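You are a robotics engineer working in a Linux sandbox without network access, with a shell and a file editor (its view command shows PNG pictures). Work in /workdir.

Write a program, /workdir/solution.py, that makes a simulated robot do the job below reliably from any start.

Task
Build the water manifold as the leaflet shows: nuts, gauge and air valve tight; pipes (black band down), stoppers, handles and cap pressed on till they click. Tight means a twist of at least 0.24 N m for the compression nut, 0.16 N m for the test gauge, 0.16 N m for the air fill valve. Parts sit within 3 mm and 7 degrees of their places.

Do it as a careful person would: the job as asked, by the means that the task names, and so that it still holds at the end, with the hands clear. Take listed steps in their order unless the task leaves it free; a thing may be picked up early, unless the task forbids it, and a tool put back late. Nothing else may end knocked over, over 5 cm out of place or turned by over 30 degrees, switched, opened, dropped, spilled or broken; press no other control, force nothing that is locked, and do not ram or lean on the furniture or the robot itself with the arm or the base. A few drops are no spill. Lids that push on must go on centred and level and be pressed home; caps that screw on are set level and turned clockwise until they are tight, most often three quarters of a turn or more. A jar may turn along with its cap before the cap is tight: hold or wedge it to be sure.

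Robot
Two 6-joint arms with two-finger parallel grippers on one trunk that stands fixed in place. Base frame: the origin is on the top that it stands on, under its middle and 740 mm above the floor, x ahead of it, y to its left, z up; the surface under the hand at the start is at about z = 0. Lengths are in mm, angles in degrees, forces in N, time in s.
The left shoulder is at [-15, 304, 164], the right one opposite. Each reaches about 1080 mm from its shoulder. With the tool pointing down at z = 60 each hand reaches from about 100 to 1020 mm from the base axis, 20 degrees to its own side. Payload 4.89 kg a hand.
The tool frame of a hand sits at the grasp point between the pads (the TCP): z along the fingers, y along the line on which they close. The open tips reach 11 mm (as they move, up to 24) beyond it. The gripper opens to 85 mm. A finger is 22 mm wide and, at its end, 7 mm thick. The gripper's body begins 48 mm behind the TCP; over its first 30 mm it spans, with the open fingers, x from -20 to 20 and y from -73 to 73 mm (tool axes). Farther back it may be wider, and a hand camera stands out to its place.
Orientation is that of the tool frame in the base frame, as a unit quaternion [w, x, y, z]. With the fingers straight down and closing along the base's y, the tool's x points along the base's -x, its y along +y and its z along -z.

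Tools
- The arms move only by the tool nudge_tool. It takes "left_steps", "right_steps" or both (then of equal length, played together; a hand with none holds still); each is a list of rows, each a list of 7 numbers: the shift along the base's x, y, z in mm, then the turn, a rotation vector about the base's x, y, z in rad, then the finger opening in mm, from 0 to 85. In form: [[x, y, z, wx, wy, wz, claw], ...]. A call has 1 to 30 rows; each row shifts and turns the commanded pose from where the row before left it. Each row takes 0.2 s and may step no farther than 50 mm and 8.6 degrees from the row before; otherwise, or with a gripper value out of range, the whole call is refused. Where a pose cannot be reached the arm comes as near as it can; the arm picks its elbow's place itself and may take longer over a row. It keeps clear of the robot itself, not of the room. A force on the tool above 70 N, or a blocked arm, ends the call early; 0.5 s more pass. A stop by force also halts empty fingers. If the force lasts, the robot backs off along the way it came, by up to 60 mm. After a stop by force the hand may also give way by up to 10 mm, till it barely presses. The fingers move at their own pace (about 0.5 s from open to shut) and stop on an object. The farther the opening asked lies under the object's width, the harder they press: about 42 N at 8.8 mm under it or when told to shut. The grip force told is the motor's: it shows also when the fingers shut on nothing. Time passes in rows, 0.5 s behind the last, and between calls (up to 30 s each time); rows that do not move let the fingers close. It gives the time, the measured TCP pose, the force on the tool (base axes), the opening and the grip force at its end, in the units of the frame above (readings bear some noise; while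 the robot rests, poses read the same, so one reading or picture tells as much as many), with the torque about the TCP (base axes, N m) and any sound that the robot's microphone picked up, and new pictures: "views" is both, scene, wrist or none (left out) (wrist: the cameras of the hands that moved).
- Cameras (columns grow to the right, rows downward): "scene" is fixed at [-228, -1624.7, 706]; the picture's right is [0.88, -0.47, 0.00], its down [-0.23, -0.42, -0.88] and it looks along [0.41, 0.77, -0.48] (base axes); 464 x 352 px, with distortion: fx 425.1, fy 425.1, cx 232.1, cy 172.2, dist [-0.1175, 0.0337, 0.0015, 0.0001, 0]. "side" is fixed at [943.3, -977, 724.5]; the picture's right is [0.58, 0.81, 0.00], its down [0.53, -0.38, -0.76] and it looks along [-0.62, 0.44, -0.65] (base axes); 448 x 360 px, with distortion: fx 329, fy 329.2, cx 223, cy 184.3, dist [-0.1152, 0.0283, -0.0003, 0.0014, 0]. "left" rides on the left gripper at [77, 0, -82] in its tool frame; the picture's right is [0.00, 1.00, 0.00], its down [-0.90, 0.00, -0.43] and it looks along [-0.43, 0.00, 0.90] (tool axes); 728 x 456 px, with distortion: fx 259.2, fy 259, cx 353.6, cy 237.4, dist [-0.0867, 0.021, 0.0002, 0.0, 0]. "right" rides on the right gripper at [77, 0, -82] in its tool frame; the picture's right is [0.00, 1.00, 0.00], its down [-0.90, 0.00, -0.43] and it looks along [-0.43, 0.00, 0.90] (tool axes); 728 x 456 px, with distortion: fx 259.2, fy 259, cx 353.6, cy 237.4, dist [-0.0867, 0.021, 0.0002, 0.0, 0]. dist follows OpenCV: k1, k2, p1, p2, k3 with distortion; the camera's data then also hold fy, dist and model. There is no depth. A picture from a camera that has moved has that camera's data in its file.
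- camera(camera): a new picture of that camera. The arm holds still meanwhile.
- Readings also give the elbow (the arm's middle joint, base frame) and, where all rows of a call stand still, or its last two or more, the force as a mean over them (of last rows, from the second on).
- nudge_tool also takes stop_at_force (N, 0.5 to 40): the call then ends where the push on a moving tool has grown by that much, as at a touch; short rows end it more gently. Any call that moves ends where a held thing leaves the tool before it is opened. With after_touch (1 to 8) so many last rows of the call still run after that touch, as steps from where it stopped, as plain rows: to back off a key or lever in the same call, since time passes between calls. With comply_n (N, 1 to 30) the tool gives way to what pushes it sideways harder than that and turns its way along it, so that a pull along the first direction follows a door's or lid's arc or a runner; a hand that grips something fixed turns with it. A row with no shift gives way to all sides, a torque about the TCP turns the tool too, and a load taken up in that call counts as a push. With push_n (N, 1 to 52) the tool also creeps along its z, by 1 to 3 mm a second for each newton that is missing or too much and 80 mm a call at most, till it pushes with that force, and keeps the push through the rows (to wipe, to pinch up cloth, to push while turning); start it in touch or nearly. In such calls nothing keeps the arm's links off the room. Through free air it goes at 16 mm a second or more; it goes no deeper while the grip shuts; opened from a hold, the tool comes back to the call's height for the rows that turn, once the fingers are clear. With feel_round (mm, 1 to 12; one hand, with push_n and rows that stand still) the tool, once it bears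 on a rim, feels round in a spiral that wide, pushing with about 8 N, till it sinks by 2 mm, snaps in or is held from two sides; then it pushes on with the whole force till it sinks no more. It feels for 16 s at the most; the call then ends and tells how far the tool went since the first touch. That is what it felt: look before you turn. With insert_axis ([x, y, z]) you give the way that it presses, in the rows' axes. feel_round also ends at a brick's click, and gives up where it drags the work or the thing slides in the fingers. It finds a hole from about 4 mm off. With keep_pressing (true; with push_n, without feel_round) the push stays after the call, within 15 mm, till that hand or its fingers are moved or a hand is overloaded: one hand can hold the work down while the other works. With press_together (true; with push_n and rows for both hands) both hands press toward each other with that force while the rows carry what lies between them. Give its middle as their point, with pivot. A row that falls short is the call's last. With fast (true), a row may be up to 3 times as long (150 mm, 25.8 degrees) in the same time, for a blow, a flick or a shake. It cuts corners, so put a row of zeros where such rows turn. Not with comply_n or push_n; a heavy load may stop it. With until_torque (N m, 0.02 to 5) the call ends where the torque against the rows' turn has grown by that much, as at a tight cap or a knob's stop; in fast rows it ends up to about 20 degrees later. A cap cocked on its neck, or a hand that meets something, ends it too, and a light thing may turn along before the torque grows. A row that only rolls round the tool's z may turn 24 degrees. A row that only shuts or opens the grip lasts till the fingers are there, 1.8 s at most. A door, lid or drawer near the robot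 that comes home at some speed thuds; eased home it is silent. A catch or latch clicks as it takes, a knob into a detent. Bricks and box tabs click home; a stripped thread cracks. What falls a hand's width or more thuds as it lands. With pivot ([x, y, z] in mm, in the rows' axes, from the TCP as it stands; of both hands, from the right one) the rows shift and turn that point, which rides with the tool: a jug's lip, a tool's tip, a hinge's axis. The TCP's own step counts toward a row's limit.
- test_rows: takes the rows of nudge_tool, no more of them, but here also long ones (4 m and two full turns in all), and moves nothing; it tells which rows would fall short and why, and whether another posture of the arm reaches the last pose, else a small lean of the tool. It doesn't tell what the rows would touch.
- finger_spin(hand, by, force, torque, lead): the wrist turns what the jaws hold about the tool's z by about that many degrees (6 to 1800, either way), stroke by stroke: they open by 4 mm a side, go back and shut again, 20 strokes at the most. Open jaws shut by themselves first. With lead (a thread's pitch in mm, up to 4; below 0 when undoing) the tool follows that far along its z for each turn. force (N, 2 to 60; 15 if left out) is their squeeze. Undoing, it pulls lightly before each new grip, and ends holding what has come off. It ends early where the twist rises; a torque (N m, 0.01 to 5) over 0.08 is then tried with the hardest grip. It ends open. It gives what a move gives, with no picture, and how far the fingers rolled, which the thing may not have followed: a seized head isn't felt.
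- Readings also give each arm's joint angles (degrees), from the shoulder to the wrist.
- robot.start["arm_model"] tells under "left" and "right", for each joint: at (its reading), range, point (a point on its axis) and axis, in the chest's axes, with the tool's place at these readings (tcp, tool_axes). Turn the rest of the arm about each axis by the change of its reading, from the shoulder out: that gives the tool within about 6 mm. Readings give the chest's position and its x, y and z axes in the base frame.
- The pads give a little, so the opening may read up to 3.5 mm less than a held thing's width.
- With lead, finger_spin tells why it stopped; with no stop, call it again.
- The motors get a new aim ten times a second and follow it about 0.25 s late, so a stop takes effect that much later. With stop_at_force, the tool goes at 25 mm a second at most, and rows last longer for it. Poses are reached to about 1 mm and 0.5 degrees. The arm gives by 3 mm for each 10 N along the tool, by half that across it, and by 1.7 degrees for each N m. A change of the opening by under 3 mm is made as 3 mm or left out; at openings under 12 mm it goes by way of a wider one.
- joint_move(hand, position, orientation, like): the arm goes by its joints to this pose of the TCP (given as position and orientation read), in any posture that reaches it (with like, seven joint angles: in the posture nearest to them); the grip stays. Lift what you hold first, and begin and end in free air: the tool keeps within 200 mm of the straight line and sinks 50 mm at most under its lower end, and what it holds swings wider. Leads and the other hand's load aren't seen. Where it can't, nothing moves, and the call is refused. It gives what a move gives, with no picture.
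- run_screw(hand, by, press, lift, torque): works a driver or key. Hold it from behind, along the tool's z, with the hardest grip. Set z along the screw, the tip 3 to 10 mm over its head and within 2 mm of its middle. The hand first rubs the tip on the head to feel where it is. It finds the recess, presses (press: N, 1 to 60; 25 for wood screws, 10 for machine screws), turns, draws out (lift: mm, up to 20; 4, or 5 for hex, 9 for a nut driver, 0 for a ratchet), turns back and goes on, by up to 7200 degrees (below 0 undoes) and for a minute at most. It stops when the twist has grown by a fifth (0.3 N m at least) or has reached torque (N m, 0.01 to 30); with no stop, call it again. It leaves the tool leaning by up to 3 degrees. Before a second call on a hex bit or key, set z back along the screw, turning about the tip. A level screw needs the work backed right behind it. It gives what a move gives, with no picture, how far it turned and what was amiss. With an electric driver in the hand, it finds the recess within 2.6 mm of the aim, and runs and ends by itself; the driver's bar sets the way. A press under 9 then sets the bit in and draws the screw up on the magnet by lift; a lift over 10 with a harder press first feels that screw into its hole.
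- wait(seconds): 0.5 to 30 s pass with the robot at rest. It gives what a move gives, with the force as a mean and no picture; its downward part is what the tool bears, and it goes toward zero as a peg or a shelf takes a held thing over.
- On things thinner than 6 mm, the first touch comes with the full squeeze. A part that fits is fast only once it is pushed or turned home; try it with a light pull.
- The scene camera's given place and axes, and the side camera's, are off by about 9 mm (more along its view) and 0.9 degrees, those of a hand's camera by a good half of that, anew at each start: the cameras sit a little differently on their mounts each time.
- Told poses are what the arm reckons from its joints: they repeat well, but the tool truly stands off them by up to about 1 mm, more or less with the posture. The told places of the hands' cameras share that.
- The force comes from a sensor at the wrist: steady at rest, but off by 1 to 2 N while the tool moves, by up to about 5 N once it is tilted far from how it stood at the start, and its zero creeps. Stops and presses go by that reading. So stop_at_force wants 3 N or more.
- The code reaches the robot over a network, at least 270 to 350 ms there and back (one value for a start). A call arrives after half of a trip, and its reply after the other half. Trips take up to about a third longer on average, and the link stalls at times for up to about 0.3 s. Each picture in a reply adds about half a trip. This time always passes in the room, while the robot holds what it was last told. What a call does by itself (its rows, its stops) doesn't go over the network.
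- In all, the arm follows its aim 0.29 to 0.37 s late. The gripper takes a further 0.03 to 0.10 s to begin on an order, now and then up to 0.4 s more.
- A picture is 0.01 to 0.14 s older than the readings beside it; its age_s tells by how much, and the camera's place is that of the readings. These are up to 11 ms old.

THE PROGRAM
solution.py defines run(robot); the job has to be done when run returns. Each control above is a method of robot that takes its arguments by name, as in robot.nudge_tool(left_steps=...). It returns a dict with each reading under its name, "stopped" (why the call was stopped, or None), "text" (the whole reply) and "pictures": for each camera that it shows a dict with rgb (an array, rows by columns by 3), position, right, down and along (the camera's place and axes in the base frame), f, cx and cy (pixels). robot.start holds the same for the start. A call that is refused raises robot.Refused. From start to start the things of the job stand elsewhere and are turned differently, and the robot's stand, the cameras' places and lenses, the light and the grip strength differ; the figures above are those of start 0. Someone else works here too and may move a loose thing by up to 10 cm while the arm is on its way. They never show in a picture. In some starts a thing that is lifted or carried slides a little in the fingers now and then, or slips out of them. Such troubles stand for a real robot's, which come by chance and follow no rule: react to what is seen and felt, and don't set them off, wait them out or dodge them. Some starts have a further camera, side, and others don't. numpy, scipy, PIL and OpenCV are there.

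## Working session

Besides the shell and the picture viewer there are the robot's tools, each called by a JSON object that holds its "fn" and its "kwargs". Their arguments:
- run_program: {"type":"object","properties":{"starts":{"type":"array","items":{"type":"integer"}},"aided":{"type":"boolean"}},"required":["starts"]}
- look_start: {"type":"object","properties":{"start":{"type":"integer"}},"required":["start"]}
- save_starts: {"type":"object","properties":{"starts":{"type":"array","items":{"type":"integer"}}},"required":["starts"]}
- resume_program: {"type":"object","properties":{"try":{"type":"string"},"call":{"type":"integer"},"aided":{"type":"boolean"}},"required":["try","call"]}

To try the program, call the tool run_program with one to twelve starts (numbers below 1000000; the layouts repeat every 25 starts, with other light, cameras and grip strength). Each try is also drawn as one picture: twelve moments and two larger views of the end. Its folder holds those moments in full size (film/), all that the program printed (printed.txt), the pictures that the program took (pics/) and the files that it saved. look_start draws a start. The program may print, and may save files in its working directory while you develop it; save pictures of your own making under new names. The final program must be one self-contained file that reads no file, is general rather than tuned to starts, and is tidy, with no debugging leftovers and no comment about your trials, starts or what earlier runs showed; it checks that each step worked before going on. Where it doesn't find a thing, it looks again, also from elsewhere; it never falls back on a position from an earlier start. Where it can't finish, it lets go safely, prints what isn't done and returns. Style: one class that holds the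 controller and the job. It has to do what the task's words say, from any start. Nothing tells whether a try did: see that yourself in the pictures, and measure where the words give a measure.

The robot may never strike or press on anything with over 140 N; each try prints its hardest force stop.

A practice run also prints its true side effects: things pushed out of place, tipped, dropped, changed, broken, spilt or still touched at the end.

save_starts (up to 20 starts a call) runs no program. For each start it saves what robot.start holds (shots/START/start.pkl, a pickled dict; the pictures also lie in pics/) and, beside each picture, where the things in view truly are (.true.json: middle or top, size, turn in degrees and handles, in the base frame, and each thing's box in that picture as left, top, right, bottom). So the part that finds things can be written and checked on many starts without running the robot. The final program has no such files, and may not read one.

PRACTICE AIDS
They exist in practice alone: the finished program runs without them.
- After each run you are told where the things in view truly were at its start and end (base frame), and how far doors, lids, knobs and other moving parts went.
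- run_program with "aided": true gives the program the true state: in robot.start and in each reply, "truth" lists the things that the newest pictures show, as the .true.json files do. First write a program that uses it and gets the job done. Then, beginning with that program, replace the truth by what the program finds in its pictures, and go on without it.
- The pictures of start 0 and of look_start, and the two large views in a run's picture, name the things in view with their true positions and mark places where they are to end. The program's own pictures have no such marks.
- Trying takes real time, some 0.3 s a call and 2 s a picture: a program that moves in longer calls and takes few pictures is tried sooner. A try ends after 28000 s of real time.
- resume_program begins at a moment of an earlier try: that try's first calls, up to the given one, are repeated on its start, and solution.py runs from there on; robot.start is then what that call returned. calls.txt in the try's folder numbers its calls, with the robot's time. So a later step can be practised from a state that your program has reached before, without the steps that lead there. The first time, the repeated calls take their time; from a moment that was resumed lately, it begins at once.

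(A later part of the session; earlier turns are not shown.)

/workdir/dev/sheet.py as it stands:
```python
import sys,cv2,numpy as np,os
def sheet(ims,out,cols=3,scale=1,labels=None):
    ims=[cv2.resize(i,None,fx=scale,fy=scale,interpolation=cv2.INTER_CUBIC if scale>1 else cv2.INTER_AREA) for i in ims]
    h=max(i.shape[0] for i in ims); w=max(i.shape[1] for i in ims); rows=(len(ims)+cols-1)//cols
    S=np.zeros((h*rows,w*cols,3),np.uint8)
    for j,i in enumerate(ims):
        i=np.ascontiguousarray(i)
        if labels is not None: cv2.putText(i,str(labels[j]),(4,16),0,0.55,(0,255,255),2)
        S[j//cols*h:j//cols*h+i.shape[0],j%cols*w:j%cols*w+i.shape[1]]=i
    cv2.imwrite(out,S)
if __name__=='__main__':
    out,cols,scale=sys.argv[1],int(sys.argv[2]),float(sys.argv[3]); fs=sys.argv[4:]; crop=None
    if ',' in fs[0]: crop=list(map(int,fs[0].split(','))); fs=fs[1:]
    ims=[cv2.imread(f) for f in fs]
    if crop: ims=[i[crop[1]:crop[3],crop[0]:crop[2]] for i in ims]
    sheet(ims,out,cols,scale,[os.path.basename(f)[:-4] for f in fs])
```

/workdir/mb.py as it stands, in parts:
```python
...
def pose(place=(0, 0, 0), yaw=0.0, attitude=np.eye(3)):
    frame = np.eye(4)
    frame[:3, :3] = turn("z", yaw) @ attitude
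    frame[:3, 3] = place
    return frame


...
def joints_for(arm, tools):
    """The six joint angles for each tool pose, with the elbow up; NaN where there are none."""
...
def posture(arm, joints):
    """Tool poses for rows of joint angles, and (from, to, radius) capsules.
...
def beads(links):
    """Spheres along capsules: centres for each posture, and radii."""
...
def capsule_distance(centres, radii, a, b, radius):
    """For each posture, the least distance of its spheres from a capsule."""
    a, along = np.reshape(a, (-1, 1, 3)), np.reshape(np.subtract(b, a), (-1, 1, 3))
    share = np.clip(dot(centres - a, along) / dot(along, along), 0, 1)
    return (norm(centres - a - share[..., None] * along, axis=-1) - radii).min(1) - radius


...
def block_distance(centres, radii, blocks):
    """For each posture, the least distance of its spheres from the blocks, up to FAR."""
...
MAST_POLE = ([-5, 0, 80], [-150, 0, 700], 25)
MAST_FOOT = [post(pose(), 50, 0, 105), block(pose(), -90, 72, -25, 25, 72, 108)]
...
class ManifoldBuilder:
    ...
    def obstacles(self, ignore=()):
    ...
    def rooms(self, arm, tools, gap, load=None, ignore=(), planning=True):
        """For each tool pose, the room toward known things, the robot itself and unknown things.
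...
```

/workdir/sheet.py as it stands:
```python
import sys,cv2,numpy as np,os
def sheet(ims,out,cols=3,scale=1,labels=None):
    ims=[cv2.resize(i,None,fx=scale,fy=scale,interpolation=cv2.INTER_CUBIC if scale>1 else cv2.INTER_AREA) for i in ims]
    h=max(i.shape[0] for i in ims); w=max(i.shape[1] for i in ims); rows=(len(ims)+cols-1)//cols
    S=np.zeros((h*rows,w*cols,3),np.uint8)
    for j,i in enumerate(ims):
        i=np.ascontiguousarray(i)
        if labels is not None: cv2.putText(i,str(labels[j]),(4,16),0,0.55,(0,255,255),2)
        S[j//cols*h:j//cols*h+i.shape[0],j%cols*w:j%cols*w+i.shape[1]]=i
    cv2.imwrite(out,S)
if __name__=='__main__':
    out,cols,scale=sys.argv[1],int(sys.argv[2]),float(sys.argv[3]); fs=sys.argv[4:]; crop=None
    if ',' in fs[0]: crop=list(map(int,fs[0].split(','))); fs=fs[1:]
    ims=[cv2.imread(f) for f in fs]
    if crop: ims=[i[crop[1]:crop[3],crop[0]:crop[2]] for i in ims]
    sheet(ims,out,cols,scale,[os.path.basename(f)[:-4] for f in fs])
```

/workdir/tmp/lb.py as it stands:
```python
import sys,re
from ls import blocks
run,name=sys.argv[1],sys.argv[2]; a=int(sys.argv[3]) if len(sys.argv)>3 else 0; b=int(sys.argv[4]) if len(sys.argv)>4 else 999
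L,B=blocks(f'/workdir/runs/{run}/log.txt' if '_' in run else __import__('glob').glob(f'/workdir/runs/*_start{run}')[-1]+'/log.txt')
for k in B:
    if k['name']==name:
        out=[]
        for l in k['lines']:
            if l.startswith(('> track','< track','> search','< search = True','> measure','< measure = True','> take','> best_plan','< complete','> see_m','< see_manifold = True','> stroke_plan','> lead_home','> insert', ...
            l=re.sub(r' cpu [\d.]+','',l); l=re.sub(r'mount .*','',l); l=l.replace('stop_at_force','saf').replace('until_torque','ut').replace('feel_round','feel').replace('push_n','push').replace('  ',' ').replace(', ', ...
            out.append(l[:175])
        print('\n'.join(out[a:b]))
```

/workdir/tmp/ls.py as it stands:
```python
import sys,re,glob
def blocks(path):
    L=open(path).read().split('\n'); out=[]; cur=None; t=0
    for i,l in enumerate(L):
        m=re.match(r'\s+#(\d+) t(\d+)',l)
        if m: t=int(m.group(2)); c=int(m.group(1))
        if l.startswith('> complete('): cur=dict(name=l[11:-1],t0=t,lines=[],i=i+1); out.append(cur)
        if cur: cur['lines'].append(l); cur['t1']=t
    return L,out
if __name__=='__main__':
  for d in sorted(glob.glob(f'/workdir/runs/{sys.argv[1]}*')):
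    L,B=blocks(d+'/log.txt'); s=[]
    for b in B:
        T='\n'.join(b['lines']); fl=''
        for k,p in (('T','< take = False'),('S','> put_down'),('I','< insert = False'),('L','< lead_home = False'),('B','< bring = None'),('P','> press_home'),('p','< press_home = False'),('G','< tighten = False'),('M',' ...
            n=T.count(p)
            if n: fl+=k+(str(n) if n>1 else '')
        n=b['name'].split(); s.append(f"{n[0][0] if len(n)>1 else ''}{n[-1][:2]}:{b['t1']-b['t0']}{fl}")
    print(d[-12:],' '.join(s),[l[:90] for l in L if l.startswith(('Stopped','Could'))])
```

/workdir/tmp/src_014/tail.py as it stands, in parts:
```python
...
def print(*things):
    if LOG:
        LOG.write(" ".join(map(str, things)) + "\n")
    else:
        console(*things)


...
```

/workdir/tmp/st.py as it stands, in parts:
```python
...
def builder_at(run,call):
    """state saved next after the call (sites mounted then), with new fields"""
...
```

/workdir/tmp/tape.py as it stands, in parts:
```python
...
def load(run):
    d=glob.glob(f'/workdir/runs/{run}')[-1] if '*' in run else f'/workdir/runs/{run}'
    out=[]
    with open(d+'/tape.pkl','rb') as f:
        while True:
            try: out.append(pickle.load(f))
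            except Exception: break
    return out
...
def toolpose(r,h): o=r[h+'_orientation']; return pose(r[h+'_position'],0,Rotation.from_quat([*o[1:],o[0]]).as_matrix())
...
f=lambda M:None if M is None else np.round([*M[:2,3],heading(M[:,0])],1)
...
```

```bash
cd /workdir/tmp; export OMP_NUM_THREADS=1; python3 ls.py 014; python3 lb.py 252 "white handle" 0 70
```

```text
014_start250 wpi:48PF3 rpi:32F bpi:42PF3 wri:66IBF rri:27 bri:620IB wnu:28 rnu:27 bnu:29 wst:30F2 rst:54SF3 bst:91SIBF3 wha:106S2F2 rha:90S2F bha:70SF2 va:58SF ca:32F2 ga:139F []
014_start252 wpi:87IBPF3 rpi:26F bpi:277S5IBF7 wri:29 rri:26 bri:66IB wnu:28 rnu:126IB bnu:59SF wst:105IBF2 rst:34F2 bst:33F2 wha:693T17S rha:57SF3 bha:101S2F4 va:26F ca:27F ga:130F []
014_start253 wpi:100TSFm rpi:104SIBF2 bpi:245SIBF wri:67IBM rri:71IB bri:27 wnu:34F rnu:63IB bnu:35M wst:31F2 rst:33F bst:31F wha:91S2F2 rha:64SF2 bha:102S2F3 va:158SF ca:26F ga:36F []
014_start256 wpi:169S2IBF2 rpi:31F bpi:41PF3 wri:24 rri:25 bri:28 wnu:30 rnu:65IB bnu:31 wst:56SF rst:1705SR3 bst:68SF3 wha:50SF2 rha:32F bha:56MF va:172SMF ca:60IBF ga:24F []
014_start258 wpi:36F2 rpi:36PF3 bpi:194S3IBF5 wri:30 rri:26 bri:60IB wnu:246 rnu:78IBF bnu:72S wst:32F2 rst:31F2 bst:51SF2 wha:152TS4NF4 rha:107SkF bha:252S5IBMkF4 va:140S2IL2MF3 ca:30F ga:296IB []
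014_start262 wpi:41PF3 rpi:33F bpi:43PF3 wri:31F rri:63IB bri:70TIB wnu:70IB rnu:149 bnu:51F wst:84IBF2 rst:104S2F2 bst:67SF2 wha:1255IBR rha:195S2IL2PF4 bha:322TS7F4m va:594T14S2F ca:26F2 ga:247T3SIBMFm3 []
014_start263 wpi:50PF2 rpi:56IBF bpi:125SIBF2 wri:65IB rri:40F bri:29R wnu:48F rnu:66IB bnu:102TIBm wst:31F2 rst:91S2F2 bst:56SF2 wha:98S2F rha:101SkF bha:238S4MkF4 va:153SF ca:33F ga:1018T11S2IB []
014_start265 wpi:39F2 rpi:73IBF bpi:116SIBF2 wri:27 rri:77IBF bri:178IBF wnu:31 rnu:167 bnu:31 wst:62IBF2 rst:54SF2 bst:152S3F wha:181S2kF3 rha:293TS3k2F bha:125S2kF2 va:69SMF ca:134TSIBNF2 ga:33F []
014_start267 wpi:42PF3 rpi:30F2 bpi:31F2 wri:31F rri:31F bri:34F wnu:65TF rnu:28 bnu:160 wst:112IBF rst:61SF2 bst:100S2NF wha:34F2 rha:65SF2 bha:136SNRkF2 va:39F ca:31F2 ga:91IBkF []
014_start270 wpi:36F rpi:33F bpi:74IBF2 wri:28 rri:36F bri:68TF wnu:30 rnu:78IB bnu:54S wst:34F rst:111TS2F2 bst:56SF2 wha:55SF3 rha:133T2SFm2 bha:189S3kF2 va:149F ca:184S3F2 ga:30F []
014_start271 wpi:34F rpi:38PF3 bpi:28F wri:96TIBFm rri:70IBF bri:33F wnu:258IBF rnu:253IB bnu:165 wst:28F2 rst:184S4F bst:61SF wha:119S2F rha:131S2NF bha:104SIL2F4 va:94SF ca:201S2IL2BPM2F6 ga:117IBF []
014_start274 wpi:39F rpi:89IBF bpi:39PF2 wri:66IB rri:58IB bri:60IB wnu:90IB rnu:147TIB bnu:33 wst:392S18F3 rst:347TS17F4 bst:85S2MF2 wha:102S2F rha:68SF bha:116TS2Fm va:63SMF ca:65IBF ga:130F []
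< best_plan = plan right direct=False cost=6.4 w=(42 42) white handle lying [459.2 59.9] dir 171 r190 s1.28 tool [455.1 60.5 24.9] y-189 t2 rest [410.2 -156.6 7.0 y30.0] lying
  #401 t951 r 30r g28 [452.4 61.2 84.2] y-189 t3 28.1 F [-0.2 -0.2 -0.3] Tz -0.02
  #402 t952 r 1r g55 [452.4 61.1 84.3] y-189 t3 55.2 F [-0.4 -0.2 -0.5] Tz -0.01
  #403 picture
 measured white handle lying [459.4 59.5] dir 171 r168 s1.26
  #404 t954 r 1r g55 [452.9 60.2 75.0] y-189 t3 55.2 F [-1.0 -0.2 0.1] Tz -0.02
  #405 t955 r 1r g55 [453.8 60.6 73.8] y-189 t2 55.2 F [-0.8 -0.3 -0.1] Tz -0.02
  #406 t958 r 10r g55 saf=8 [455.7 60.6 24.3] y-189 t2 55.2 F [-0.5 -0.5 0.0] Tz -0.02
  #407 t960 r 1r g0 [455.6 60.7 25.0] y-189 t2 0.0 F [-0.9 -0.4 1.6] Tz -0.01
  #408 t962 r 3r g55 [453.3 61.9 84.4] y-189 t2 55.2 F [-0.6 -0.6 -0.4] Tz -0.04
  #409 picture
< take = False
> examine(white handle [397. 71.  7.])
  #410 t968 r 23r g85 [415.2 71.5 130.9] y0 t-15 85.2 F [-0.2 -0.9 -0.6] Tz -0.01
  #411 picture
  #412 t973 r 15r g85 [388.4 86.0 132.0] y-240 t-15 85.2 F [0.0 0.2 0.2] Tz -0.03
  #413 picture
  #414 t981 r 30r g85 [388.4 57.8 131.2] y-113 t-14 85.2 F [-0.6 0.3 -0.7] Tz 0.01
  #415 t982 r 1r g85 [388.2 56.5 131.8] y-120 t-15 85.2 F [-0.3 0.7 -0.7] Tz 0.0
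  #416 picture
< examine = True
 examined white handle lying [397.1 70.9] dir 171 r100 s1.03 EX
< best_plan = plan right direct=False cost=7.4 w=(42 42) white handle lying [397.1 70.9] dir 171 r100 s1.03 EX tool [393.0 71.5 24.9] y-189 t2 rest [431.7 -45.5 7.0 y-10.0] ly
  #417 t992 r 30r g55 [391.6 69.6 92.7] y-252 t3 55.2 F [-0.6 -0.1 0.0] Tz -0.01
  #418 t994 r 8r g55 [390.6 72.1 85.0] y-189 t2 55.2 F [-0.5 -0.2 -0.1] Tz -0.03
  #419 picture
 measured white handle lying [397.1 71. ] dir 171 r100 s1.03 EX
  #420 t996 r 1r g55 [390.9 72.3 75.2] y-189 t2 55.2 F [-0.5 -0.3 0.0] Tz -0.02
  #421 t999 r 10r g55 saf=8 [392.9 72.5 25.5] y-189 t2 55.2 F [-0.7 -0.5 0.4] Tz -0.01
  #422 t1000 r 1r g0 [392.9 72.7 25.8] y-189 t2 42.0 F [-0.5 -0.6 2.5] Tz -0.01
  #423 t1002 r 2r g0 [392.7 72.6 50.0] y-189 t2 42.0 F [-0.5 -0.7 -0.6] Tz -0.04
> put_down([431.7 -45.5 7.0 y-10.0])
DROP white handle in row 5 of 30
  #424 t1005 r 7r g54 [404.4 45.1 55.6] y-245 t1 54.5 F [-0.6 0.0 -0.2] Tz -0.04
  #425 t1006 r 1r g0 [404.3 45.2 55.4] y-245 t1 0.0 F [-0.4 -0.1 -0.6] Tz -0.04
  #426 t1011 r 16r g85 [434.0 44.9 254.4] y0 t-0 84.7 F [-0.6 -0.2 -0.5] Tz -0.04
  #427 picture
> examine(white handle [404. 59.  7.])
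  #428 t1014 r 3r g85 [421.1 58.6 132.6] y-0 t-15 84.7 F [-0.5 -0.7 0.0] Tz 0.01
  #429 picture
  #430 t1019 r 16r g85 [395.4 73.8 132.0] y-240 t-15 84.7 F [-0.1 0.2 -0.1] Tz -0.04
  #431 picture
  #432 t1026 r 30r g85 [395.4 45.3 131.5] y-112 t-14 84.7 F [-0.4 0.3 -0.9] Tz 0.0
  #433 t1028 r 1r g85 [395.6 44.2 132.4] y-120 t-15 84.7 F [-0.8 0.4 -1.2] Tz 0.01
  #434 picture
< examine = True
 examined white handle lying [403.8 58.7] dir 153 r100 s1.01 EX
< best_plan = plan right direct=True cost=9.8 w=(42 42) white handle lying [403.8 58.7] dir 153 r100 s1.01 EX tool [392.6 64.5 25.7] y-207 t45
  #435 t1037 r 30r g55 [366.3 78.6 68.4] y-241 t34 54.7 F [-0.1 -2.0 -0.7] Tz 0.15
  #436 t1039 r 5r g55 [355.4 84.5 68.7] y-207 t45 54.7 F [-0.4 -2.0 -0.7] Tz 0.19
  #437 picture
 measured white handle lying [404.4 58.5] dir 153 r100 s1.01 EX
  #438 t1040 r 1r g55 [362.1 79.7 62.1] y-207 t45 54.7 F [-0.6 -1.6 -0.5] Tz 0.17
  #439 t1042 r 1r g55 [361.6 81.1 59.9] y-207 t45 54.7 F [-0.3 -1.7 -0.3] Tz 0.19
  #440 t1046 r 10r g55 saf=8 [392.4 79.4 44.0] y-207 t45 54.7 F [-0.6 -2.4 -0.8] Tz 0.24 STOP stopped in row 10 (right hand): the arm was blocked (forearm on something outside
  #441 t1047 r 1r g55 [354.5 84.4 68.2] y-207 t45 54.7 F [-0.4 -1.9 -1.0] Tz 0.19
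  #442 picture
< take = False
> examine(white handle [404. 58.  7.])
  #443 t1053 r 21r g85 [421.1 58.8 131.2] y0 t-15 84.7 F [-0.5 -0.6 -0.1] Tz -0.02
  #444 picture
  #445 t1058 r 16r g85 [396.0 73.4 131.9] y-240 t-15 84.7 F [-0.2 -0.2 0.5] Tz -0.04
  #446 picture
  #447 t1066 r 30r g85 [396.4 44.9 131.3] y-113 t-14 84.7 F [-0.5 0.5 -0.6] Tz 0.0
  #448 t1067 r 1r g85 [395.3 43.8 131.9] y-120 t-15 84.7 F [-0.6 0.5 -0.2] Tz 0.0
  #449 picture
< examine = True
 examined white handle lying [403.8 58.7] dir 152 r100 s1.04 EX
< best_plan = plan right direct=True cost=9.8 w=(42 42) white handle lying [403.8 58.7] dir 152 r100 s1.04 EX tool [392.6 64.6 25.7] y-208 t45
  #450 t1076 r 30r g55 [366.3 79.3 67.7] y-242 t34 54.7 F [-0.2 -1.6 -0.9] Tz 0.13
```

```bash
cd /workdir/tmp; export OMP_NUM_THREADS=1; cat > b1.py <<'E'
from tape import *
import mb
from st import builder_at
T=load('014_start252')
r=T[440][2]; print(r['stopped']); print(r['text'][:900])
b=builder_at('014_start252',440)
arm=b.arms[0]
tool=toolpose(r,'right'); j=joints_for(arm,tool[None]); print(j, r['right_joint angles'])
for a,bb,rad in posture(arm,j)[1]: print(a.round(0),bb.round(0),rad)
print('easel',f(b.easel),'manifold',f(b.manifold),'rack',f(b.rack))
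links=posture(arm,j)[1]
for k,l in enumerate(links):
    print(k,[round(float(block_distance(*beads([l]),[bl])[0]),1) for bl in b.obstacles() if block_distance(*beads([l]),[bl])[0]<30])
print(b.rooms(arm,tool[None],55))
E
python3 b1.py; ls ../runs/014_start252 | head -50; grep -h "blocked" ../runs/*/log.txt | cut -c1-220 | sort | uniq -c | sort -rn | head -40
```

```text
stopped in row 10 (right hand): the arm was blocked (forearm on something outside); the commanded pose is now the measured one
clock: 1045.6
left_position: [-224.2, 700.0, 400.7]
left_orientation: [-0.002, 0.976, -0.217, 0.0]
left_contact_force: [0.3, 0.2, 0.0]
left_torque: [-0.02, 0.04, 0.0]
left_finger_gap: 85.2
left_gripper_force: 0.0
left_joint angles: [-155.2, -15.2, 0.0, 95.1, 80.1, 89.8, -0.2]
left_elbow: [164.1, 380.0, 574.0]
right_position: [392.4, 79.4, 44.0]
right_orientation: [0.078, 0.898, -0.216, 0.376]
right_contact_force: [-0.6, -2.4, -0.8]
right_torque: [0.21, -0.11, 0.24]
right_finger_gap: 54.7
right_gripper_force: 0.1
right_joint angles: [59.9, 34.7, 0.0, 107.0, 146.5, 135.0, -95.0]
right_elbow: [175.1, -207.0, 514.0]
right joints allow a turn about the tool's z of: [270.0, -80.0]
the right forearm leant on something, up to 78 N
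chest position: [0.0, -0.0, 164.1]
chest axes: [[1.0, 0.0, 0.0], [0.0, 1.0, 0.0], [0.0, 0.0, 1.0]]
hardest press of base, trunk or arm so far: 78 N
stops so far: 1
sto
[[ 59.88386454  34.64624218 107.03761851 146.56382604 134.94388494
  -95.08632096]] [59.9, 34.7, 0.0, 107.0, 146.5, 135.0, -95.0]
[[  60. -420.  164.]] [[ -70. -345.  164.]] 62
[[ -59. -351.  164.]] [[  62. -142.  514.]] 50
[[  51. -136.  514.]] [[ 181. -211.  514.]] 58
[[ 175. -207.  514.]] [[297.   3. 206.]] 42
[[316.  -8. 206.]] [[187.  66. 206.]] 46
[[175.  45. 204.]] [[237. 153. 215.]] 46
[[221. 160. 232.]] [[282. 131. 165.]] 46
[[ -48. -357.  164.]] [[ -59. -351.  164.]] 66
[[-113. -360.  114.]] [[ -78. -299.  114.]] 22
easel [ 520. -130.   -3.] manifold [ 259.1 -128.  -103.2] rack [330.3 192.5  87.7]
0 []
1 []
2 []
3 [28.3]
4 [20.2]
5 []
6 []
7 []
8 []
[[ 20.22714708  38.         224.83298126]]
calls.txt
end.pkl
film
film.png
log.txt
pics
printed.txt
solution.py
state_189.pkl
state_202.pkl
state_215.pkl
state_246.pkl
state_261.pkl
state_310.pkl
state_334.pkl
state_371.pkl
state_385.pkl
state_400.pkl
state_58.pkl
state_691.pkl
state_71.pkl
state_728.pkl
state_740.pkl
state_754.pkl
state_795.pkl
survey.pkl
tape.pkl
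      1 29  52.5 [446.8, 62.7, 57.2] F [0.3, -1.2, 2.4] T [0.11, 0.29, 0.1] g 33.6 0.0 (7.7s) the right wrist leant on something, up to 81 N | hardest press of base, trunk or arm so far: 79 N | stops so far: 1 | stopped in row 2
      1    #466 t1061 r 20r g59  -> [310.8 -467.4 232.9] yaw 0 tilt 1 gap 59.3 F [-0.6, -0.4, 0.5] Tz 0.0 STOP stopped in row 2 (right hand): the arm was blocked (upper arm on something outside); the c
      1    #465 t1059 r 20r g59  -> [310.9 -463.9 231.3] yaw 1 tilt 1 gap 59.3 F [0.1, -0.2, -0.6] Tz 0.0 STOP stopped in row 2 (right hand): the arm was blocked (upper arm on something outside); the c
      1    #464 t1058 r 27r g59  -> [310.9 -459.5 228.8] yaw 3 tilt 1 gap 59.3 F [-0.1, -0.2, 0.0] Tz 0.01 STOP stopped in row 9 (right hand): the arm was blocked (upper arm on something outside); the c
      1    #440 t1046 r 10r g55 stop_at_force=8 -> [392.4 79.4 44.0] yaw -207 tilt 45 gap 54.7 F [-0.6, -2.4, -0.8] Tz 0.24 STOP stopped in row 10 (right hand): the arm was blocked (forearm on something outside); the co
      1    #413 t1034 r 23r g59  -> [181.3 -237.7 252.6] yaw -121 tilt 1 gap 59.5 F [-0.5, 0.4, 0.2] Tz 0.0 STOP stopped in row 2 (right hand): the arm was blocked (upper arm on something outside); the c
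      1    #412 t1033 r 23r g59  -> [178.2 -236.3 251.4] yaw -121 tilt 1 gap 59.5 F [-0.7, 0.4, 0.6] Tz -0.01 STOP stopped in row 2 (right hand): the arm was blocked (upper arm on something outside); the c
      1    #411 t1032 r 29r g59  -> [176.3 -235.3 250.9] yaw -121 tilt 1 gap 59.5 F [-0.4, -0.1, 0.5] Tz -0.01 STOP stopped in row 8 (right hand): the arm was blocked (upper arm on something outside); the c
```

```bash
cd /workdir/tmp; export OMP_NUM_THREADS=1; python3 lb.py 252 "white handle" 70 110; grep -n "manifold \[" ../runs/014_start252/log.txt | cut -c1-80 | tail -12; ls ../runs/014_start252/film; sed -n 436,444p ../runs/014_start252/calls.txt | cut -c1-200; grep -l "leant" ../runs/*/calls.txt; python3 - <<'E'
from tape import *
import glob
for d in sorted(glob.glob('/workdir/runs/01[1-4]*')):
    try: T=load(d.split('/')[-1])
    except Exception as e: continue
    for k,(n,a,r) in enumerate(T):
        t=r.get('text','')
        if 'leant' in t or 'brushed' in t or 'touched' in t:
            print(d[-12:],k,[l for l in t.split('\n') if 'leant' in l or 'brushed' in l or 'touched' in l][:2])
E
```

```text
  #451 t1078 r 5r g55 [354.7 84.6 68.0] y-208 t45 54.7 F [-0.1 -2.0 -0.5] Tz 0.16
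  #452 picture
 measured white handle lying [404.3 58. ] dir 152 r100 s1.04 EX
  #453 t1080 r 1r g55 [362.0 80.3 61.1] y-208 t45 54.7 F [-1.0 -1.8 -0.3] Tz 0.21
  #454 t1083 r 11r g55 saf=8 [392.6 67.2 31.4] y-207 t45 54.7 F [-0.6 -1.4 -0.5] Tz 0.15
  #455 t1085 r 2r g55 [354.8 81.2 62.5] y-208 t45 54.7 F [-0.4 -1.8 -0.6] Tz 0.17
  #456 picture
< take = False
> examine(white handle [404. 58.  7.])
  #457 t1091 r 21r g85 [422.1 58.6 131.7] y-0 t-15 84.7 F [-0.4 -1.0 -0.4] Tz 0.0
  #458 picture
  #459 t1096 r 16r g85 [396.1 73.5 132.1] y-240 t-15 84.7 F [-0.4 0.2 0.4] Tz -0.05
  #460 picture
  #461 t1103 r 30r g85 [396.4 44.1 130.6] y-113 t-14 84.7 F [-0.6 0.8 -0.8] Tz 0.01
  #462 t1104 r 1r g85 [396.1 43.4 131.7] y-120 t-15 84.7 F [-0.2 0.2 -0.8] Tz -0.01
  #463 picture
< examine = True
 examined white handle lying [403.8 58.5] dir 153 r100 s1.04 EX
< best_plan = plan right direct=True cost=9.9 w=(42 42) white handle lying [403.8 58.5] dir 153 r100 s1.04 EX tool [392.6 64.4 25.7] y-207 t45
  #464 t1114 r 30r g55 [366.9 78.9 68.1] y-241 t34 54.7 F [0.1 -1.5 -0.5] Tz 0.09
  #465 t1116 r 5r g55 [355.3 84.3 68.1] y-207 t45 54.7 F [-0.2 -1.7 -0.6] Tz 0.16
  #466 picture
 measured white handle lying [404.1 58.2] dir 153 r100 s1.04 EX
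  #467 t1118 r 1r g55 [362.0 80.3 61.3] y-207 t45 54.7 F [-0.3 -1.5 -0.4] Tz 0.14
  #468 t1119 r 1r g55 [361.9 80.3 61.1] y-207 t45 54.7 F [-0.2 -1.6 -0.2] Tz 0.13
  #469 t1122 r 10r g55 saf=8 [392.4 67.9 31.5] y-207 t45 54.7 F [-0.5 -1.1 -0.2] Tz 0.13
  #470 t1123 r 2r g55 [354.5 80.0 62.7] y-207 t45 54.7 F [-0.6 -2.2 -0.6] Tz 0.2
  #471 picture
< take = False
> examine(white handle [404. 58.  7.])
  #472 t1129 r 21r g85 [421.2 58.3 131.5] y-0 t-15 84.7 F [-0.2 -0.6 -0.2] Tz -0.02
  #473 picture
  #474 t1134 r 16r g85 [396.1 73.9 131.8] y-240 t-15 84.7 F [0.4 0.6 0.5] Tz 0.0
  #475 picture
  #476 t1142 r 30r g85 [395.7 44.6 130.7] y-113 t-14 84.7 F [0.0 0.5 -0.3] Tz -0.02
  #477 t1143 r 1r g85 [396.0 43.6 131.5] y-120 t-15 84.7 F [-0.6 0.6 -0.8] Tz 0.0
  #478 picture
< examine = True
 examined white handle lying [403.9 58.7] dir 153 r100 s1.04 EX
< best_plan = plan right direct=True cost=9.8 w=(42 42) white handle lying [403.9 58.7] dir 153 r100 s1.04 EX tool [392.7 64.5 25.7] y-207 t45
687:  manifold [259.1 -127.0 0.0 yaw -103.2] mount [ 1.09 -3.13  6.94] [ 0.3  -0
744:  manifold [259.4 -126.2 0.0 yaw -103.2] mount [ 1.09 -3.13  6.94] [ 0.3  -0
826:  manifold [259.6 -126.9 0.0 yaw -103.2] mount [ 1.09 -3.13  6.94] [ 0.3  -0
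862:  manifold [259.1 -128.0 0.0 yaw -103.2] mount [ 1.09 -3.13  6.94] [ 0.3  -0
898:  manifold [259.1 -128.0 0.0 yaw -103.2] mount [ 1.09 -3.13  6.94] [ 0.3  -0
1445:  manifold [258.4 -132.1 0.0 yaw -103.1] mount [ 1.09 -3.13  6.94] [ 0.3  -
1526:  manifold [257.4 -131.6 0.0 yaw -103.1] mount [ 1.09 -3.13  6.94] [ 0.3  -
1561:  manifold [257.4 -131.6 0.0 yaw -103.1] mount [ 1.09 -3.13  6.94] [ 0.3  -
1595:  manifold [257.6 -131.7 0.0 yaw -103.1] mount [ 1.09 -3.13  6.94] [ 0.3  -
1632:  manifold [257.5 -131.1 0.0 yaw -103.1] mount [ 1.09 -3.13  6.94] [ 0.3  -
1650:  manifold [257.4 -131.3 0.0 yaw -103.2] mount [ 1.09 -3.13  6.94] [ 0.3  -
1682:manifold [257.4 -131.3 0.0 yaw -103.2] rack [330.3 192.5 0.0 yaw 87.7] ease
00_0s.png
01_69s.png
02_124s.png
03_173s.png
04_283s.png
05_449s.png
06_698s.png
07_918s.png
08_1142s.png
09_1342s.png
10_1658s.png
11_1977s.png
436 1038.7 s nudge_tool
437 1039.0 s camera
438 1040.5 s nudge_tool
439 1041.7 s nudge_tool
440 1045.6 s nudge_tool
441 1046.9 s nudge_tool
442 1047.2 s camera
443 1053.2 s nudge_tool
444 1053.6 s camera
012_start212 512 ['the right forearm leant on something, up to 21 N']
013_start228 464 ['the right upper arm leant on something, up to 43 N']
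013_start228 465 ['the right upper arm leant on something, up to 60 N']
013_start228 466 ['the right upper arm leant on something, up to 67 N']
013_start230 80 ['the right upper arm leant on something, up to 13 N']
013_start230 87 ['the right upper arm leant on something, up to 6 N']
013_start230 93 ['the right upper arm leant on something, up to 8 N']
013_start230 99 ['the right upper arm leant on something, up to 7 N']
013_start230 106 ['the right upper arm leant on something, up to 5 N']
013_start230 112 ['the right upper arm leant on something, up to 8 N']
013_start230 116 ['the right upper arm leant on something, up to 9 N']
013_start232 148 ['the right upper arm leant on something, up to 6 N']
013_start232 161 ['the right upper arm leant on something, up to 6 N']
013_start232 167 ['the right upper arm leant on something, up to 4 N']
013_start232 291 ['the right upper arm leant on something, up to 5 N']
013_start232 315 ['the right upper arm leant on something, up to 8 N']
013_start232 411 ['the right upper arm leant on something, up to 37 N']
013_start232 412 ['the right upper arm leant on something, up to 53 N']
013_start232 413 ['the right upper arm leant on something, up to 78 N']
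014_start252 440 ['the right forearm leant on something, up to 78 N']
014_start252 454 ['the right forearm leant on something, up to 49 N']
014_start252 455 ['the right forearm leant on something, up to 49 N']
014_start252 469 ['the right forearm leant on something, up to 51 N']
014_start252 470 ['the right forearm leant on something, up to 53 N']
014_start252 483 ['the right forearm leant on something, up to 51 N']
014_start252 484 ['the right forearm leant on something, up to 48 N']
014_start252 497 ['the right forearm leant on something, up to 28 N']
014_start252 498 ['the right forearm leant on something, up to 26 N']
014_start252 511 ['the right forearm leant on something, up to 48 N']
014_start252 512 ['the right forearm leant on something, up to 48 N']
014_start252 526 ['the right forearm leant on something, up to 41 N']
014_start252 527 ['the right forearm leant on something, up to 44 N']
014_start252 540 ['the right forearm leant on something, up to 43 N']
014_start252 541 ['the right forearm leant on something, up to 43 N']
014_start252 555 ['the right forearm leant on something, up to 27 N']
014_start252 556 ['the right forearm leant on something, up to 29 N']
014_start252 569 ['the right forearm leant on something, up to 49 N']
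014_start252 570 ['the right forearm leant on something, up to 50 N']
014_start252 584 ['the right forearm leant on something, up to 30 N']
014_start252 585 ['the right forearm leant on something, up to 31 N']
014_start252 598 ['the right forearm leant on something, up to 48 N']
014_start252 599 ['the right forearm leant on something, up to 47 N']
014_start252 613 ['the right forearm leant on something, up to 29 N']
014_start252 614 ['the right forearm leant on something, up to 26 N']
014_start252 628 ['the right forearm leant on something, up to 41 N']
014_start252 629 ['the right forearm leant on something, up to 40 N']
014_start252 642 ['the right forearm leant on something, up to 47 N']
014_start252 643 ['the right forearm leant on something, up to 46 N']
014_start252 656 ['the right forearm leant on something, up to 27 N']
014_start252 657 ['the right forearm leant on something, up to 30 N']
014_start258 417 ['the right upper arm leant on something, up to 9 N']
014_start258 419 ['the right upper arm leant on something, up to 9 N']
014_start258 420 ['the right upper arm leant on something, up to 5 N']
014_start258 423 ['the right upper arm leant on something, up to 8 N']
014_start258 483 ['the right upper arm leant on something, up to 5 N']
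014_start258 528 ['the right upper arm leant on something, up to 5 N']
014_start258 626 ['the right upper arm leant on something, up to 9 N']
014_start258 643 ['the right upper arm leant on something, up to 6 N']
014_start258 685 ['the right upper arm leant on something, up to 15 N']
014_start258 692 ['the right upper arm leant on something, up to 8 N']
014_start258 700 ['the right upper arm leant on something, up to 8 N']
014_start258 702 ['the right upper arm leant on something, up to 5 N']
014_start258 746 ['the right upper arm leant on something, up to 12 N']
014_start267 380 ['the left forearm leant on something, up to 5 N']
014_start267 381 ['the left forearm leant on something, up to 8 N']
014_start267 382 ['the left forearm leant on something, up to 7 N']
```

View /workdir/runs/014_start252/film.png

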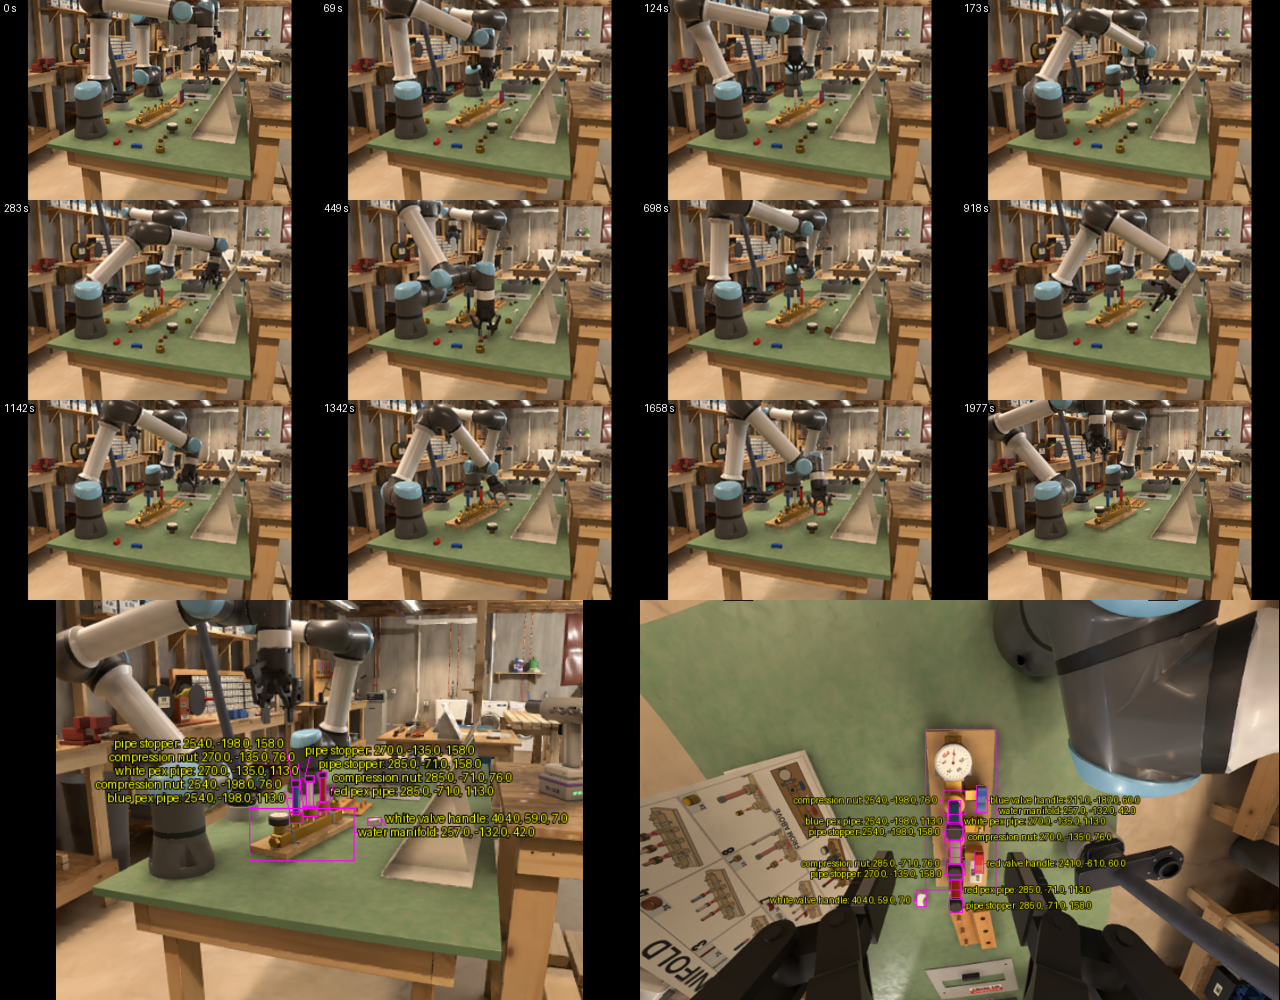

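```bash
cd /workdir/tmp; export OMP_NUM_THREADS=1; cat > b2.py <<'E'
from tape import *
import mb,re
from st import builder_at
EV={'014_start252':[454,469,483,497,511,555],'014_start258':[417,419,420,423,483,528,626,643,685,692,700,702,746],'014_start267':[380,381,382],'012_start212':[512]}
np.set_printoptions(suppress=True,linewidth=200)
for run,ks in EV.items():
    T=load(run)
    for k in ks:
        b=builder_at(run,k); n,a,r=T[k]; h='left' if 'left_steps' in a else 'right'; arm=[x for x in b.arms if x.name==h][0]
        prev=[T[i][2] for i in range(k) if T[i][0]!='camera'][-1]
        cur=toolpose(prev,h); poses=[cur]
        for row in a[h+'_steps']:
            row=np.array(row); cur=pose(cur[:3,3]+row[:3],0,Rotation.from_rotvec(row[3:6]).as_matrix()@cur[:3,:3]); poses.append(cur)
        if 'pivot' in a or r['stopped'] or run.endswith('252'): poses=[toolpose(prev,h),toolpose(r,h)]
        poses=np.array(poses); J=joints_for(arm,poses); links=posture(arm,J)[1]
        print(run[-3:],k,h,[l[4:] for l in r['text'].split('\n') if 'leant' in l][0],len(a[h+'_steps']),'rows; joints',J[0].round(0),J[-1].round(0))
        blocks=b.obstacles()+MAST_FOOT
        out=[]
        for i,l in enumerate(links):
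            d=[(block_distance(*beads([l]),[bl]).min(),block_distance(*beads([l]),[bl]).argmin(),bl) for bl in blocks]; m=min(d,key=lambda x:x[0])
            pole=capsule_distance(*beads([l]),*MAST_POLE).min()
            if m[0]<30: out.append(f"L{i} {m[0]:.1f} row {m[1]} at {m[2].frame[:3,3].round(0)} top {m[2].frame[2,3]+m[2].extent[2]:.0f} pan/lift {J[m[1],:2].round(0)}")
            if pole<40: out.append(f"L{i} pole {pole:.0f}")
        print('     ','; '.join(out))
E
python3 b2.py
```

```text
252 454 right right forearm leant on something, up to 49 N 11 rows; joints [ 63.  32. 107. 139. 135. -90.] [ 59.  35. 109. 148. 135. -95.]
      L3 15.3 row 1 at [286. -68. 157.] top 171 pan/lift [59. 35.]; L4 8.0 row 1 at [286. -68. 157.] top 171 pan/lift [59. 35.]
252 469 right right forearm leant on something, up to 51 N 10 rows; joints [ 62.  32. 107. 139. 135. -90.] [ 59.  35. 109. 148. 135. -95.]
      L3 15.0 row 1 at [286. -68. 157.] top 171 pan/lift [59. 35.]; L4 7.7 row 1 at [286. -68. 157.] top 171 pan/lift [59. 35.]
252 483 right right forearm leant on something, up to 51 N 11 rows; joints [ 62.  32. 107. 139. 135. -90.] [ 59.  35. 108. 148. 135. -95.]
      L3 15.4 row 1 at [286. -68. 157.] top 171 pan/lift [59. 35.]; L4 8.5 row 1 at [286. -68. 157.] top 171 pan/lift [59. 35.]
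252 497 right right forearm leant on something, up to 28 N 10 rows; joints [ 63.  32. 107. 139. 135. -90.] [ 59.  36. 108. 147. 135. -94.]
      L3 16.3 row 1 at [286. -68. 157.] top 171 pan/lift [59. 36.]; L4 9.2 row 1 at [286. -68. 157.] top 171 pan/lift [59. 36.]
252 511 right right forearm leant on something, up to 48 N 10 rows; joints [ 62.  32. 107. 139. 135. -91.] [ 59.  35. 109. 148. 135. -96.]
      L3 14.4 row 1 at [286. -68. 157.] top 171 pan/lift [59. 35.]; L4 7.4 row 1 at [286. -68. 157.] top 171 pan/lift [59. 35.]
252 555 right right forearm leant on something, up to 27 N 10 rows; joints [ 63.  32. 107. 139. 135. -90.] [ 59.  36. 108. 147. 135. -95.]
      L3 15.3 row 1 at [286. -68. 157.] top 171 pan/lift [59. 36.]; L4 7.8 row 1 at [286. -68. 157.] top 171 pan/lift [59. 36.]
258 417 right right upper arm leant on something, up to 9 N 15 rows; joints [ 58.  -1. 112.  59. 108. -14.] [-20. -14. 143.  95.  99. -13.]
      L0 4.5 row 13 at [ 133. -205.  158.] top 171 pan/lift [-19. -14.]; L1 28.5 row 13 at [ 133. -205.  158.] top 171 pan/lift [-19. -14.]; L7 12.5 row 13 at [ 133. -205.  158.] top 171 pan/lift [-19. -14.]; L8 15.3 row 10 at [ 133. -205.  113.] top 158 pan/lift [-11. -12.]
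258 419 right right upper arm leant on something, up to 9 N 1 rows; joints [-20. -14. 143.  94.  99. -13.] [-21. -14. 144.  96.  99. -12.]
      L0 4.6 row 0 at [ 133. -205.  158.] top 171 pan/lift [-20. -14.]; L1 28.5 row 0 at [ 133. -205.  158.] top 171 pan/lift [-20. -14.]; L7 12.5 row 0 at [ 133. -205.  158.] top 171 pan/lift [-20. -14.]; L8 17.3 row 1 at [ 133. -205.  113.] top 158 pan/lift [-21. -14.]
258 420 right right upper arm leant on something, up to 5 N 11 rows; joints [-21. -14. 144.  96.  99. -12.] [-22. -12. 152. 105. 100. -14.]
      L0 4.8 row 0 at [ 133. -205.  158.] top 171 pan/lift [-21. -14.]; L1 28.7 row 0 at [ 133. -205.  158.] top 171 pan/lift [-21. -14.]; L7 12.7 row 0 at [ 133. -205.  158.] top 171 pan/lift [-21. -14.]; L8 16.9 row 10 at [ 133. -205.  113.] top 158 pan/lift [-22. -13.]
258 423 right right upper arm leant on something, up to 8 N 10 rows; joints [-23. -17. 150.  98. 100. -14.] [41. 20. 96. 81. 83. 10.]
      L0 5.5 row 0 at [ 133. -205.  158.] top 171 pan/lift [-23. -17.]; L1 29.3 row 0 at [ 133. -205.  158.] top 171 pan/lift [-23. -17.]; L7 13.3 row 0 at [ 133. -205.  158.] top 171 pan/lift [-23. -17.]; L8 14.1 row 2 at [ 133. -205.  113.] top 158 pan/lift [-7. -8.]
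258 483 right right upper arm leant on something, up to 5 N 30 rows; joints [ 59.   6. 119.  87. 115. 152.] [-128.   -4.   67.   57.   93.   19.]
      L0 5.0 row 13 at [ 133. -205.  158.] top 171 pan/lift [-16.  -1.]; L1 28.9 row 13 at [ 133. -205.  158.] top 171 pan/lift [-16.  -1.]; L7 12.9 row 13 at [ 133. -205.  158.] top 171 pan/lift [-16.  -1.]; L8 13.9 row 15 at [ 133. -205.  113.] top 158 pan/lift [-30.  -1.]
258 528 right right upper arm leant on something, up to 5 N 13 rows; joints [-39.   7. 130. 108. 110. -32.] [ 35.   2. 107. 100.  96. 104.]
      L0 4.3 row 3 at [ 132. -205.  158.] top 171 pan/lift [-20.   6.]; L1 28.3 row 3 at [ 132. -205.  158.] top 171 pan/lift [-20.   6.]; L7 12.3 row 3 at [ 132. -205.  158.] top 171 pan/lift [-20.   6.]; L8 13.6 row 5 at [ 132. -205.  113.] top 158 pan/lift [-7.  5.]
258 626 right right upper arm leant on something, up to 9 N 22 rows; joints [ 70.  17. 118. 112. 117. 134.] [-24. -19. 147.  93.  44.  46.]
      L0 4.7 row 15 at [ 133. -205.  157.] top 171 pan/lift [-19. -29.]; L1 28.7 row 15 at [ 133. -205.  157.] top 171 pan/lift [-19. -29.]; L7 12.7 row 15 at [ 133. -205.  157.] top 171 pan/lift [-19. -29.]; L8 14.1 row 13 at [ 133. -205.  113.] top 158 pan/lift [ -8. -23.]
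258 643 right right upper arm leant on something, up to 6 N 22 rows; joints [-24. -19. 147.  94.  44.  46.] [ 74.  26. 100. 100. 114. 140.]
      L0 4.9 row 4 at [ 133. -205.  157.] top 171 pan/lift [-17. -24.]; L1 28.8 row 4 at [ 133. -205.  157.] top 171 pan/lift [-17. -24.]; L7 12.8 row 4 at [ 133. -205.  157.] top 171 pan/lift [-17. -24.]; L8 14.5 row 5 at [ 133. -205.  113.] top 158 pan/lift [ -9. -22.]
258 685 right right upper arm leant on something, up to 15 N 15 rows; joints [  20.  -18.  132.  115.   92. -120.] [-32. -37. 145. 107.  92. -62.]
      L0 5.3 row 11 at [ 134. -205.  157.] top 171 pan/lift [-21. -33.]; L1 29.3 row 11 at [ 134. -205.  157.] top 171 pan/lift [-21. -33.]; L7 13.3 row 11 at [ 134. -205.  157.] top 171 pan/lift [-21. -33.]; L8 14.9 row 8 at [ 134. -205.  113.] top 158 pan/lift [-10. -29.]
258 692 right right upper arm leant on something, up to 8 N 22 rows; joints [-32. -30. 154. 122.  92. -63.] [  48.  -47.  122.   76.   92. -129.]
      L0 5.2 row 6 at [ 134. -205.  157.] top 171 pan/lift [-20. -39.]; L1 29.2 row 6 at [ 134. -205.  157.] top 171 pan/lift [-20. -39.]; L7 13.2 row 6 at [ 134. -205.  157.] top 171 pan/lift [-20. -39.]; L8 14.8 row 9 at [ 134. -205.  113.] top 158 pan/lift [ -7. -41.]
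258 700 right right upper arm leant on something, up to 8 N 6 rows; joints [ 35. -40. 129.  88.  90.  35.] [-27. -37. 129.  74.  99. -25.]
      L0 6.1 row 5 at [ 134. -205.  157.] top 171 pan/lift [-15. -37.]; L1 29.7 row 6 at [ 134. -205.  157.] top 171 pan/lift [-27. -37.]; L7 13.9 row 5 at [ 134. -205.  157.] top 171 pan/lift [-15. -37.]; L8 15.9 row 6 at [ 134. -205.  113.] top 158 pan/lift [-27. -37.]
258 702 right right upper arm leant on something, up to 5 N 6 rows; joints [-28. -37. 129.  74.  99. -26.] [ 20. -23. 121.  99.  90.  21.]
      L0 5.3 row 1 at [ 134. -205.  157.] top 171 pan/lift [-18. -34.]; L1 29.2 row 1 at [ 134. -205.  157.] top 171 pan/lift [-18. -34.]; L7 13.2 row 1 at [ 134. -205.  157.] top 171 pan/lift [-18. -34.]; L8 14.6 row 2 at [ 134. -205.  113.] top 158 pan/lift [ -9. -31.]
258 746 right right upper arm leant on something, up to 12 N 30 rows; joints [-160.  -45.  141.   85.  118.  113.] [ -1. -44. 134.  79. 105.  43.]
      L0 5.2 row 27 at [ 134. -205.  157.] top 171 pan/lift [-18. -44.]; L1 29.1 row 25 at [ 134. -205.  157.] top 171 pan/lift [-29. -44.]; L2 pole 33; L7 13.2 row 27 at [ 134. -205.  157.] top 171 pan/lift [-18. -44.]; L8 14.7 row 25 at [ 134. -205.  113.] top 158 pan/lift [-29. -44.]
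267 380 left left forearm leant on something, up to 5 N 11 rows; joints [ 64.  55.  63. 144.  66. 141.] [ 66.  62.  57. 145.  67. 142.]
      L3 11.6 row 11 at [ 290. -155.  157.] top 171 pan/lift [66. 62.]
267 381 left left forearm leant on something, up to 8 N 1 rows; joints [ 66.  62.  57. 145.  67. 142.] [ 66.  62.  57. 145.  67. 142.]
      L3 11.6 row 0 at [ 290. -155.  157.] top 171 pan/lift [66. 62.]
267 382 left left forearm leant on something, up to 7 N 2 rows; joints [ 66.  62.  57. 146.  67. 143.] [ 66.  60.  56. 143.  67. 143.]
      L3 11.4 row 0 at [ 290. -155.  157.] top 171 pan/lift [66. 62.]
212 512 right right forearm leant on something, up to 21 N 11 rows; joints [36. 44. 68. 80. 75. 22.] [37. 44. 75. 87. 75. 23.]
      L3 23.5 row 5 at [ 567. -130.  126.] top 266 pan/lift [36. 44.]; L4 7.6 row 7 at [ 567. -130.  126.] top 266 pan/lift [36. 44.]; L5 15.6 row 7 at [ 567. -130.  126.] top 266 pan/lift [36. 44.]; L6 15.5 row 0 at [ 567. -130.  126.] top 266 pan/lift [36. 44.]
```

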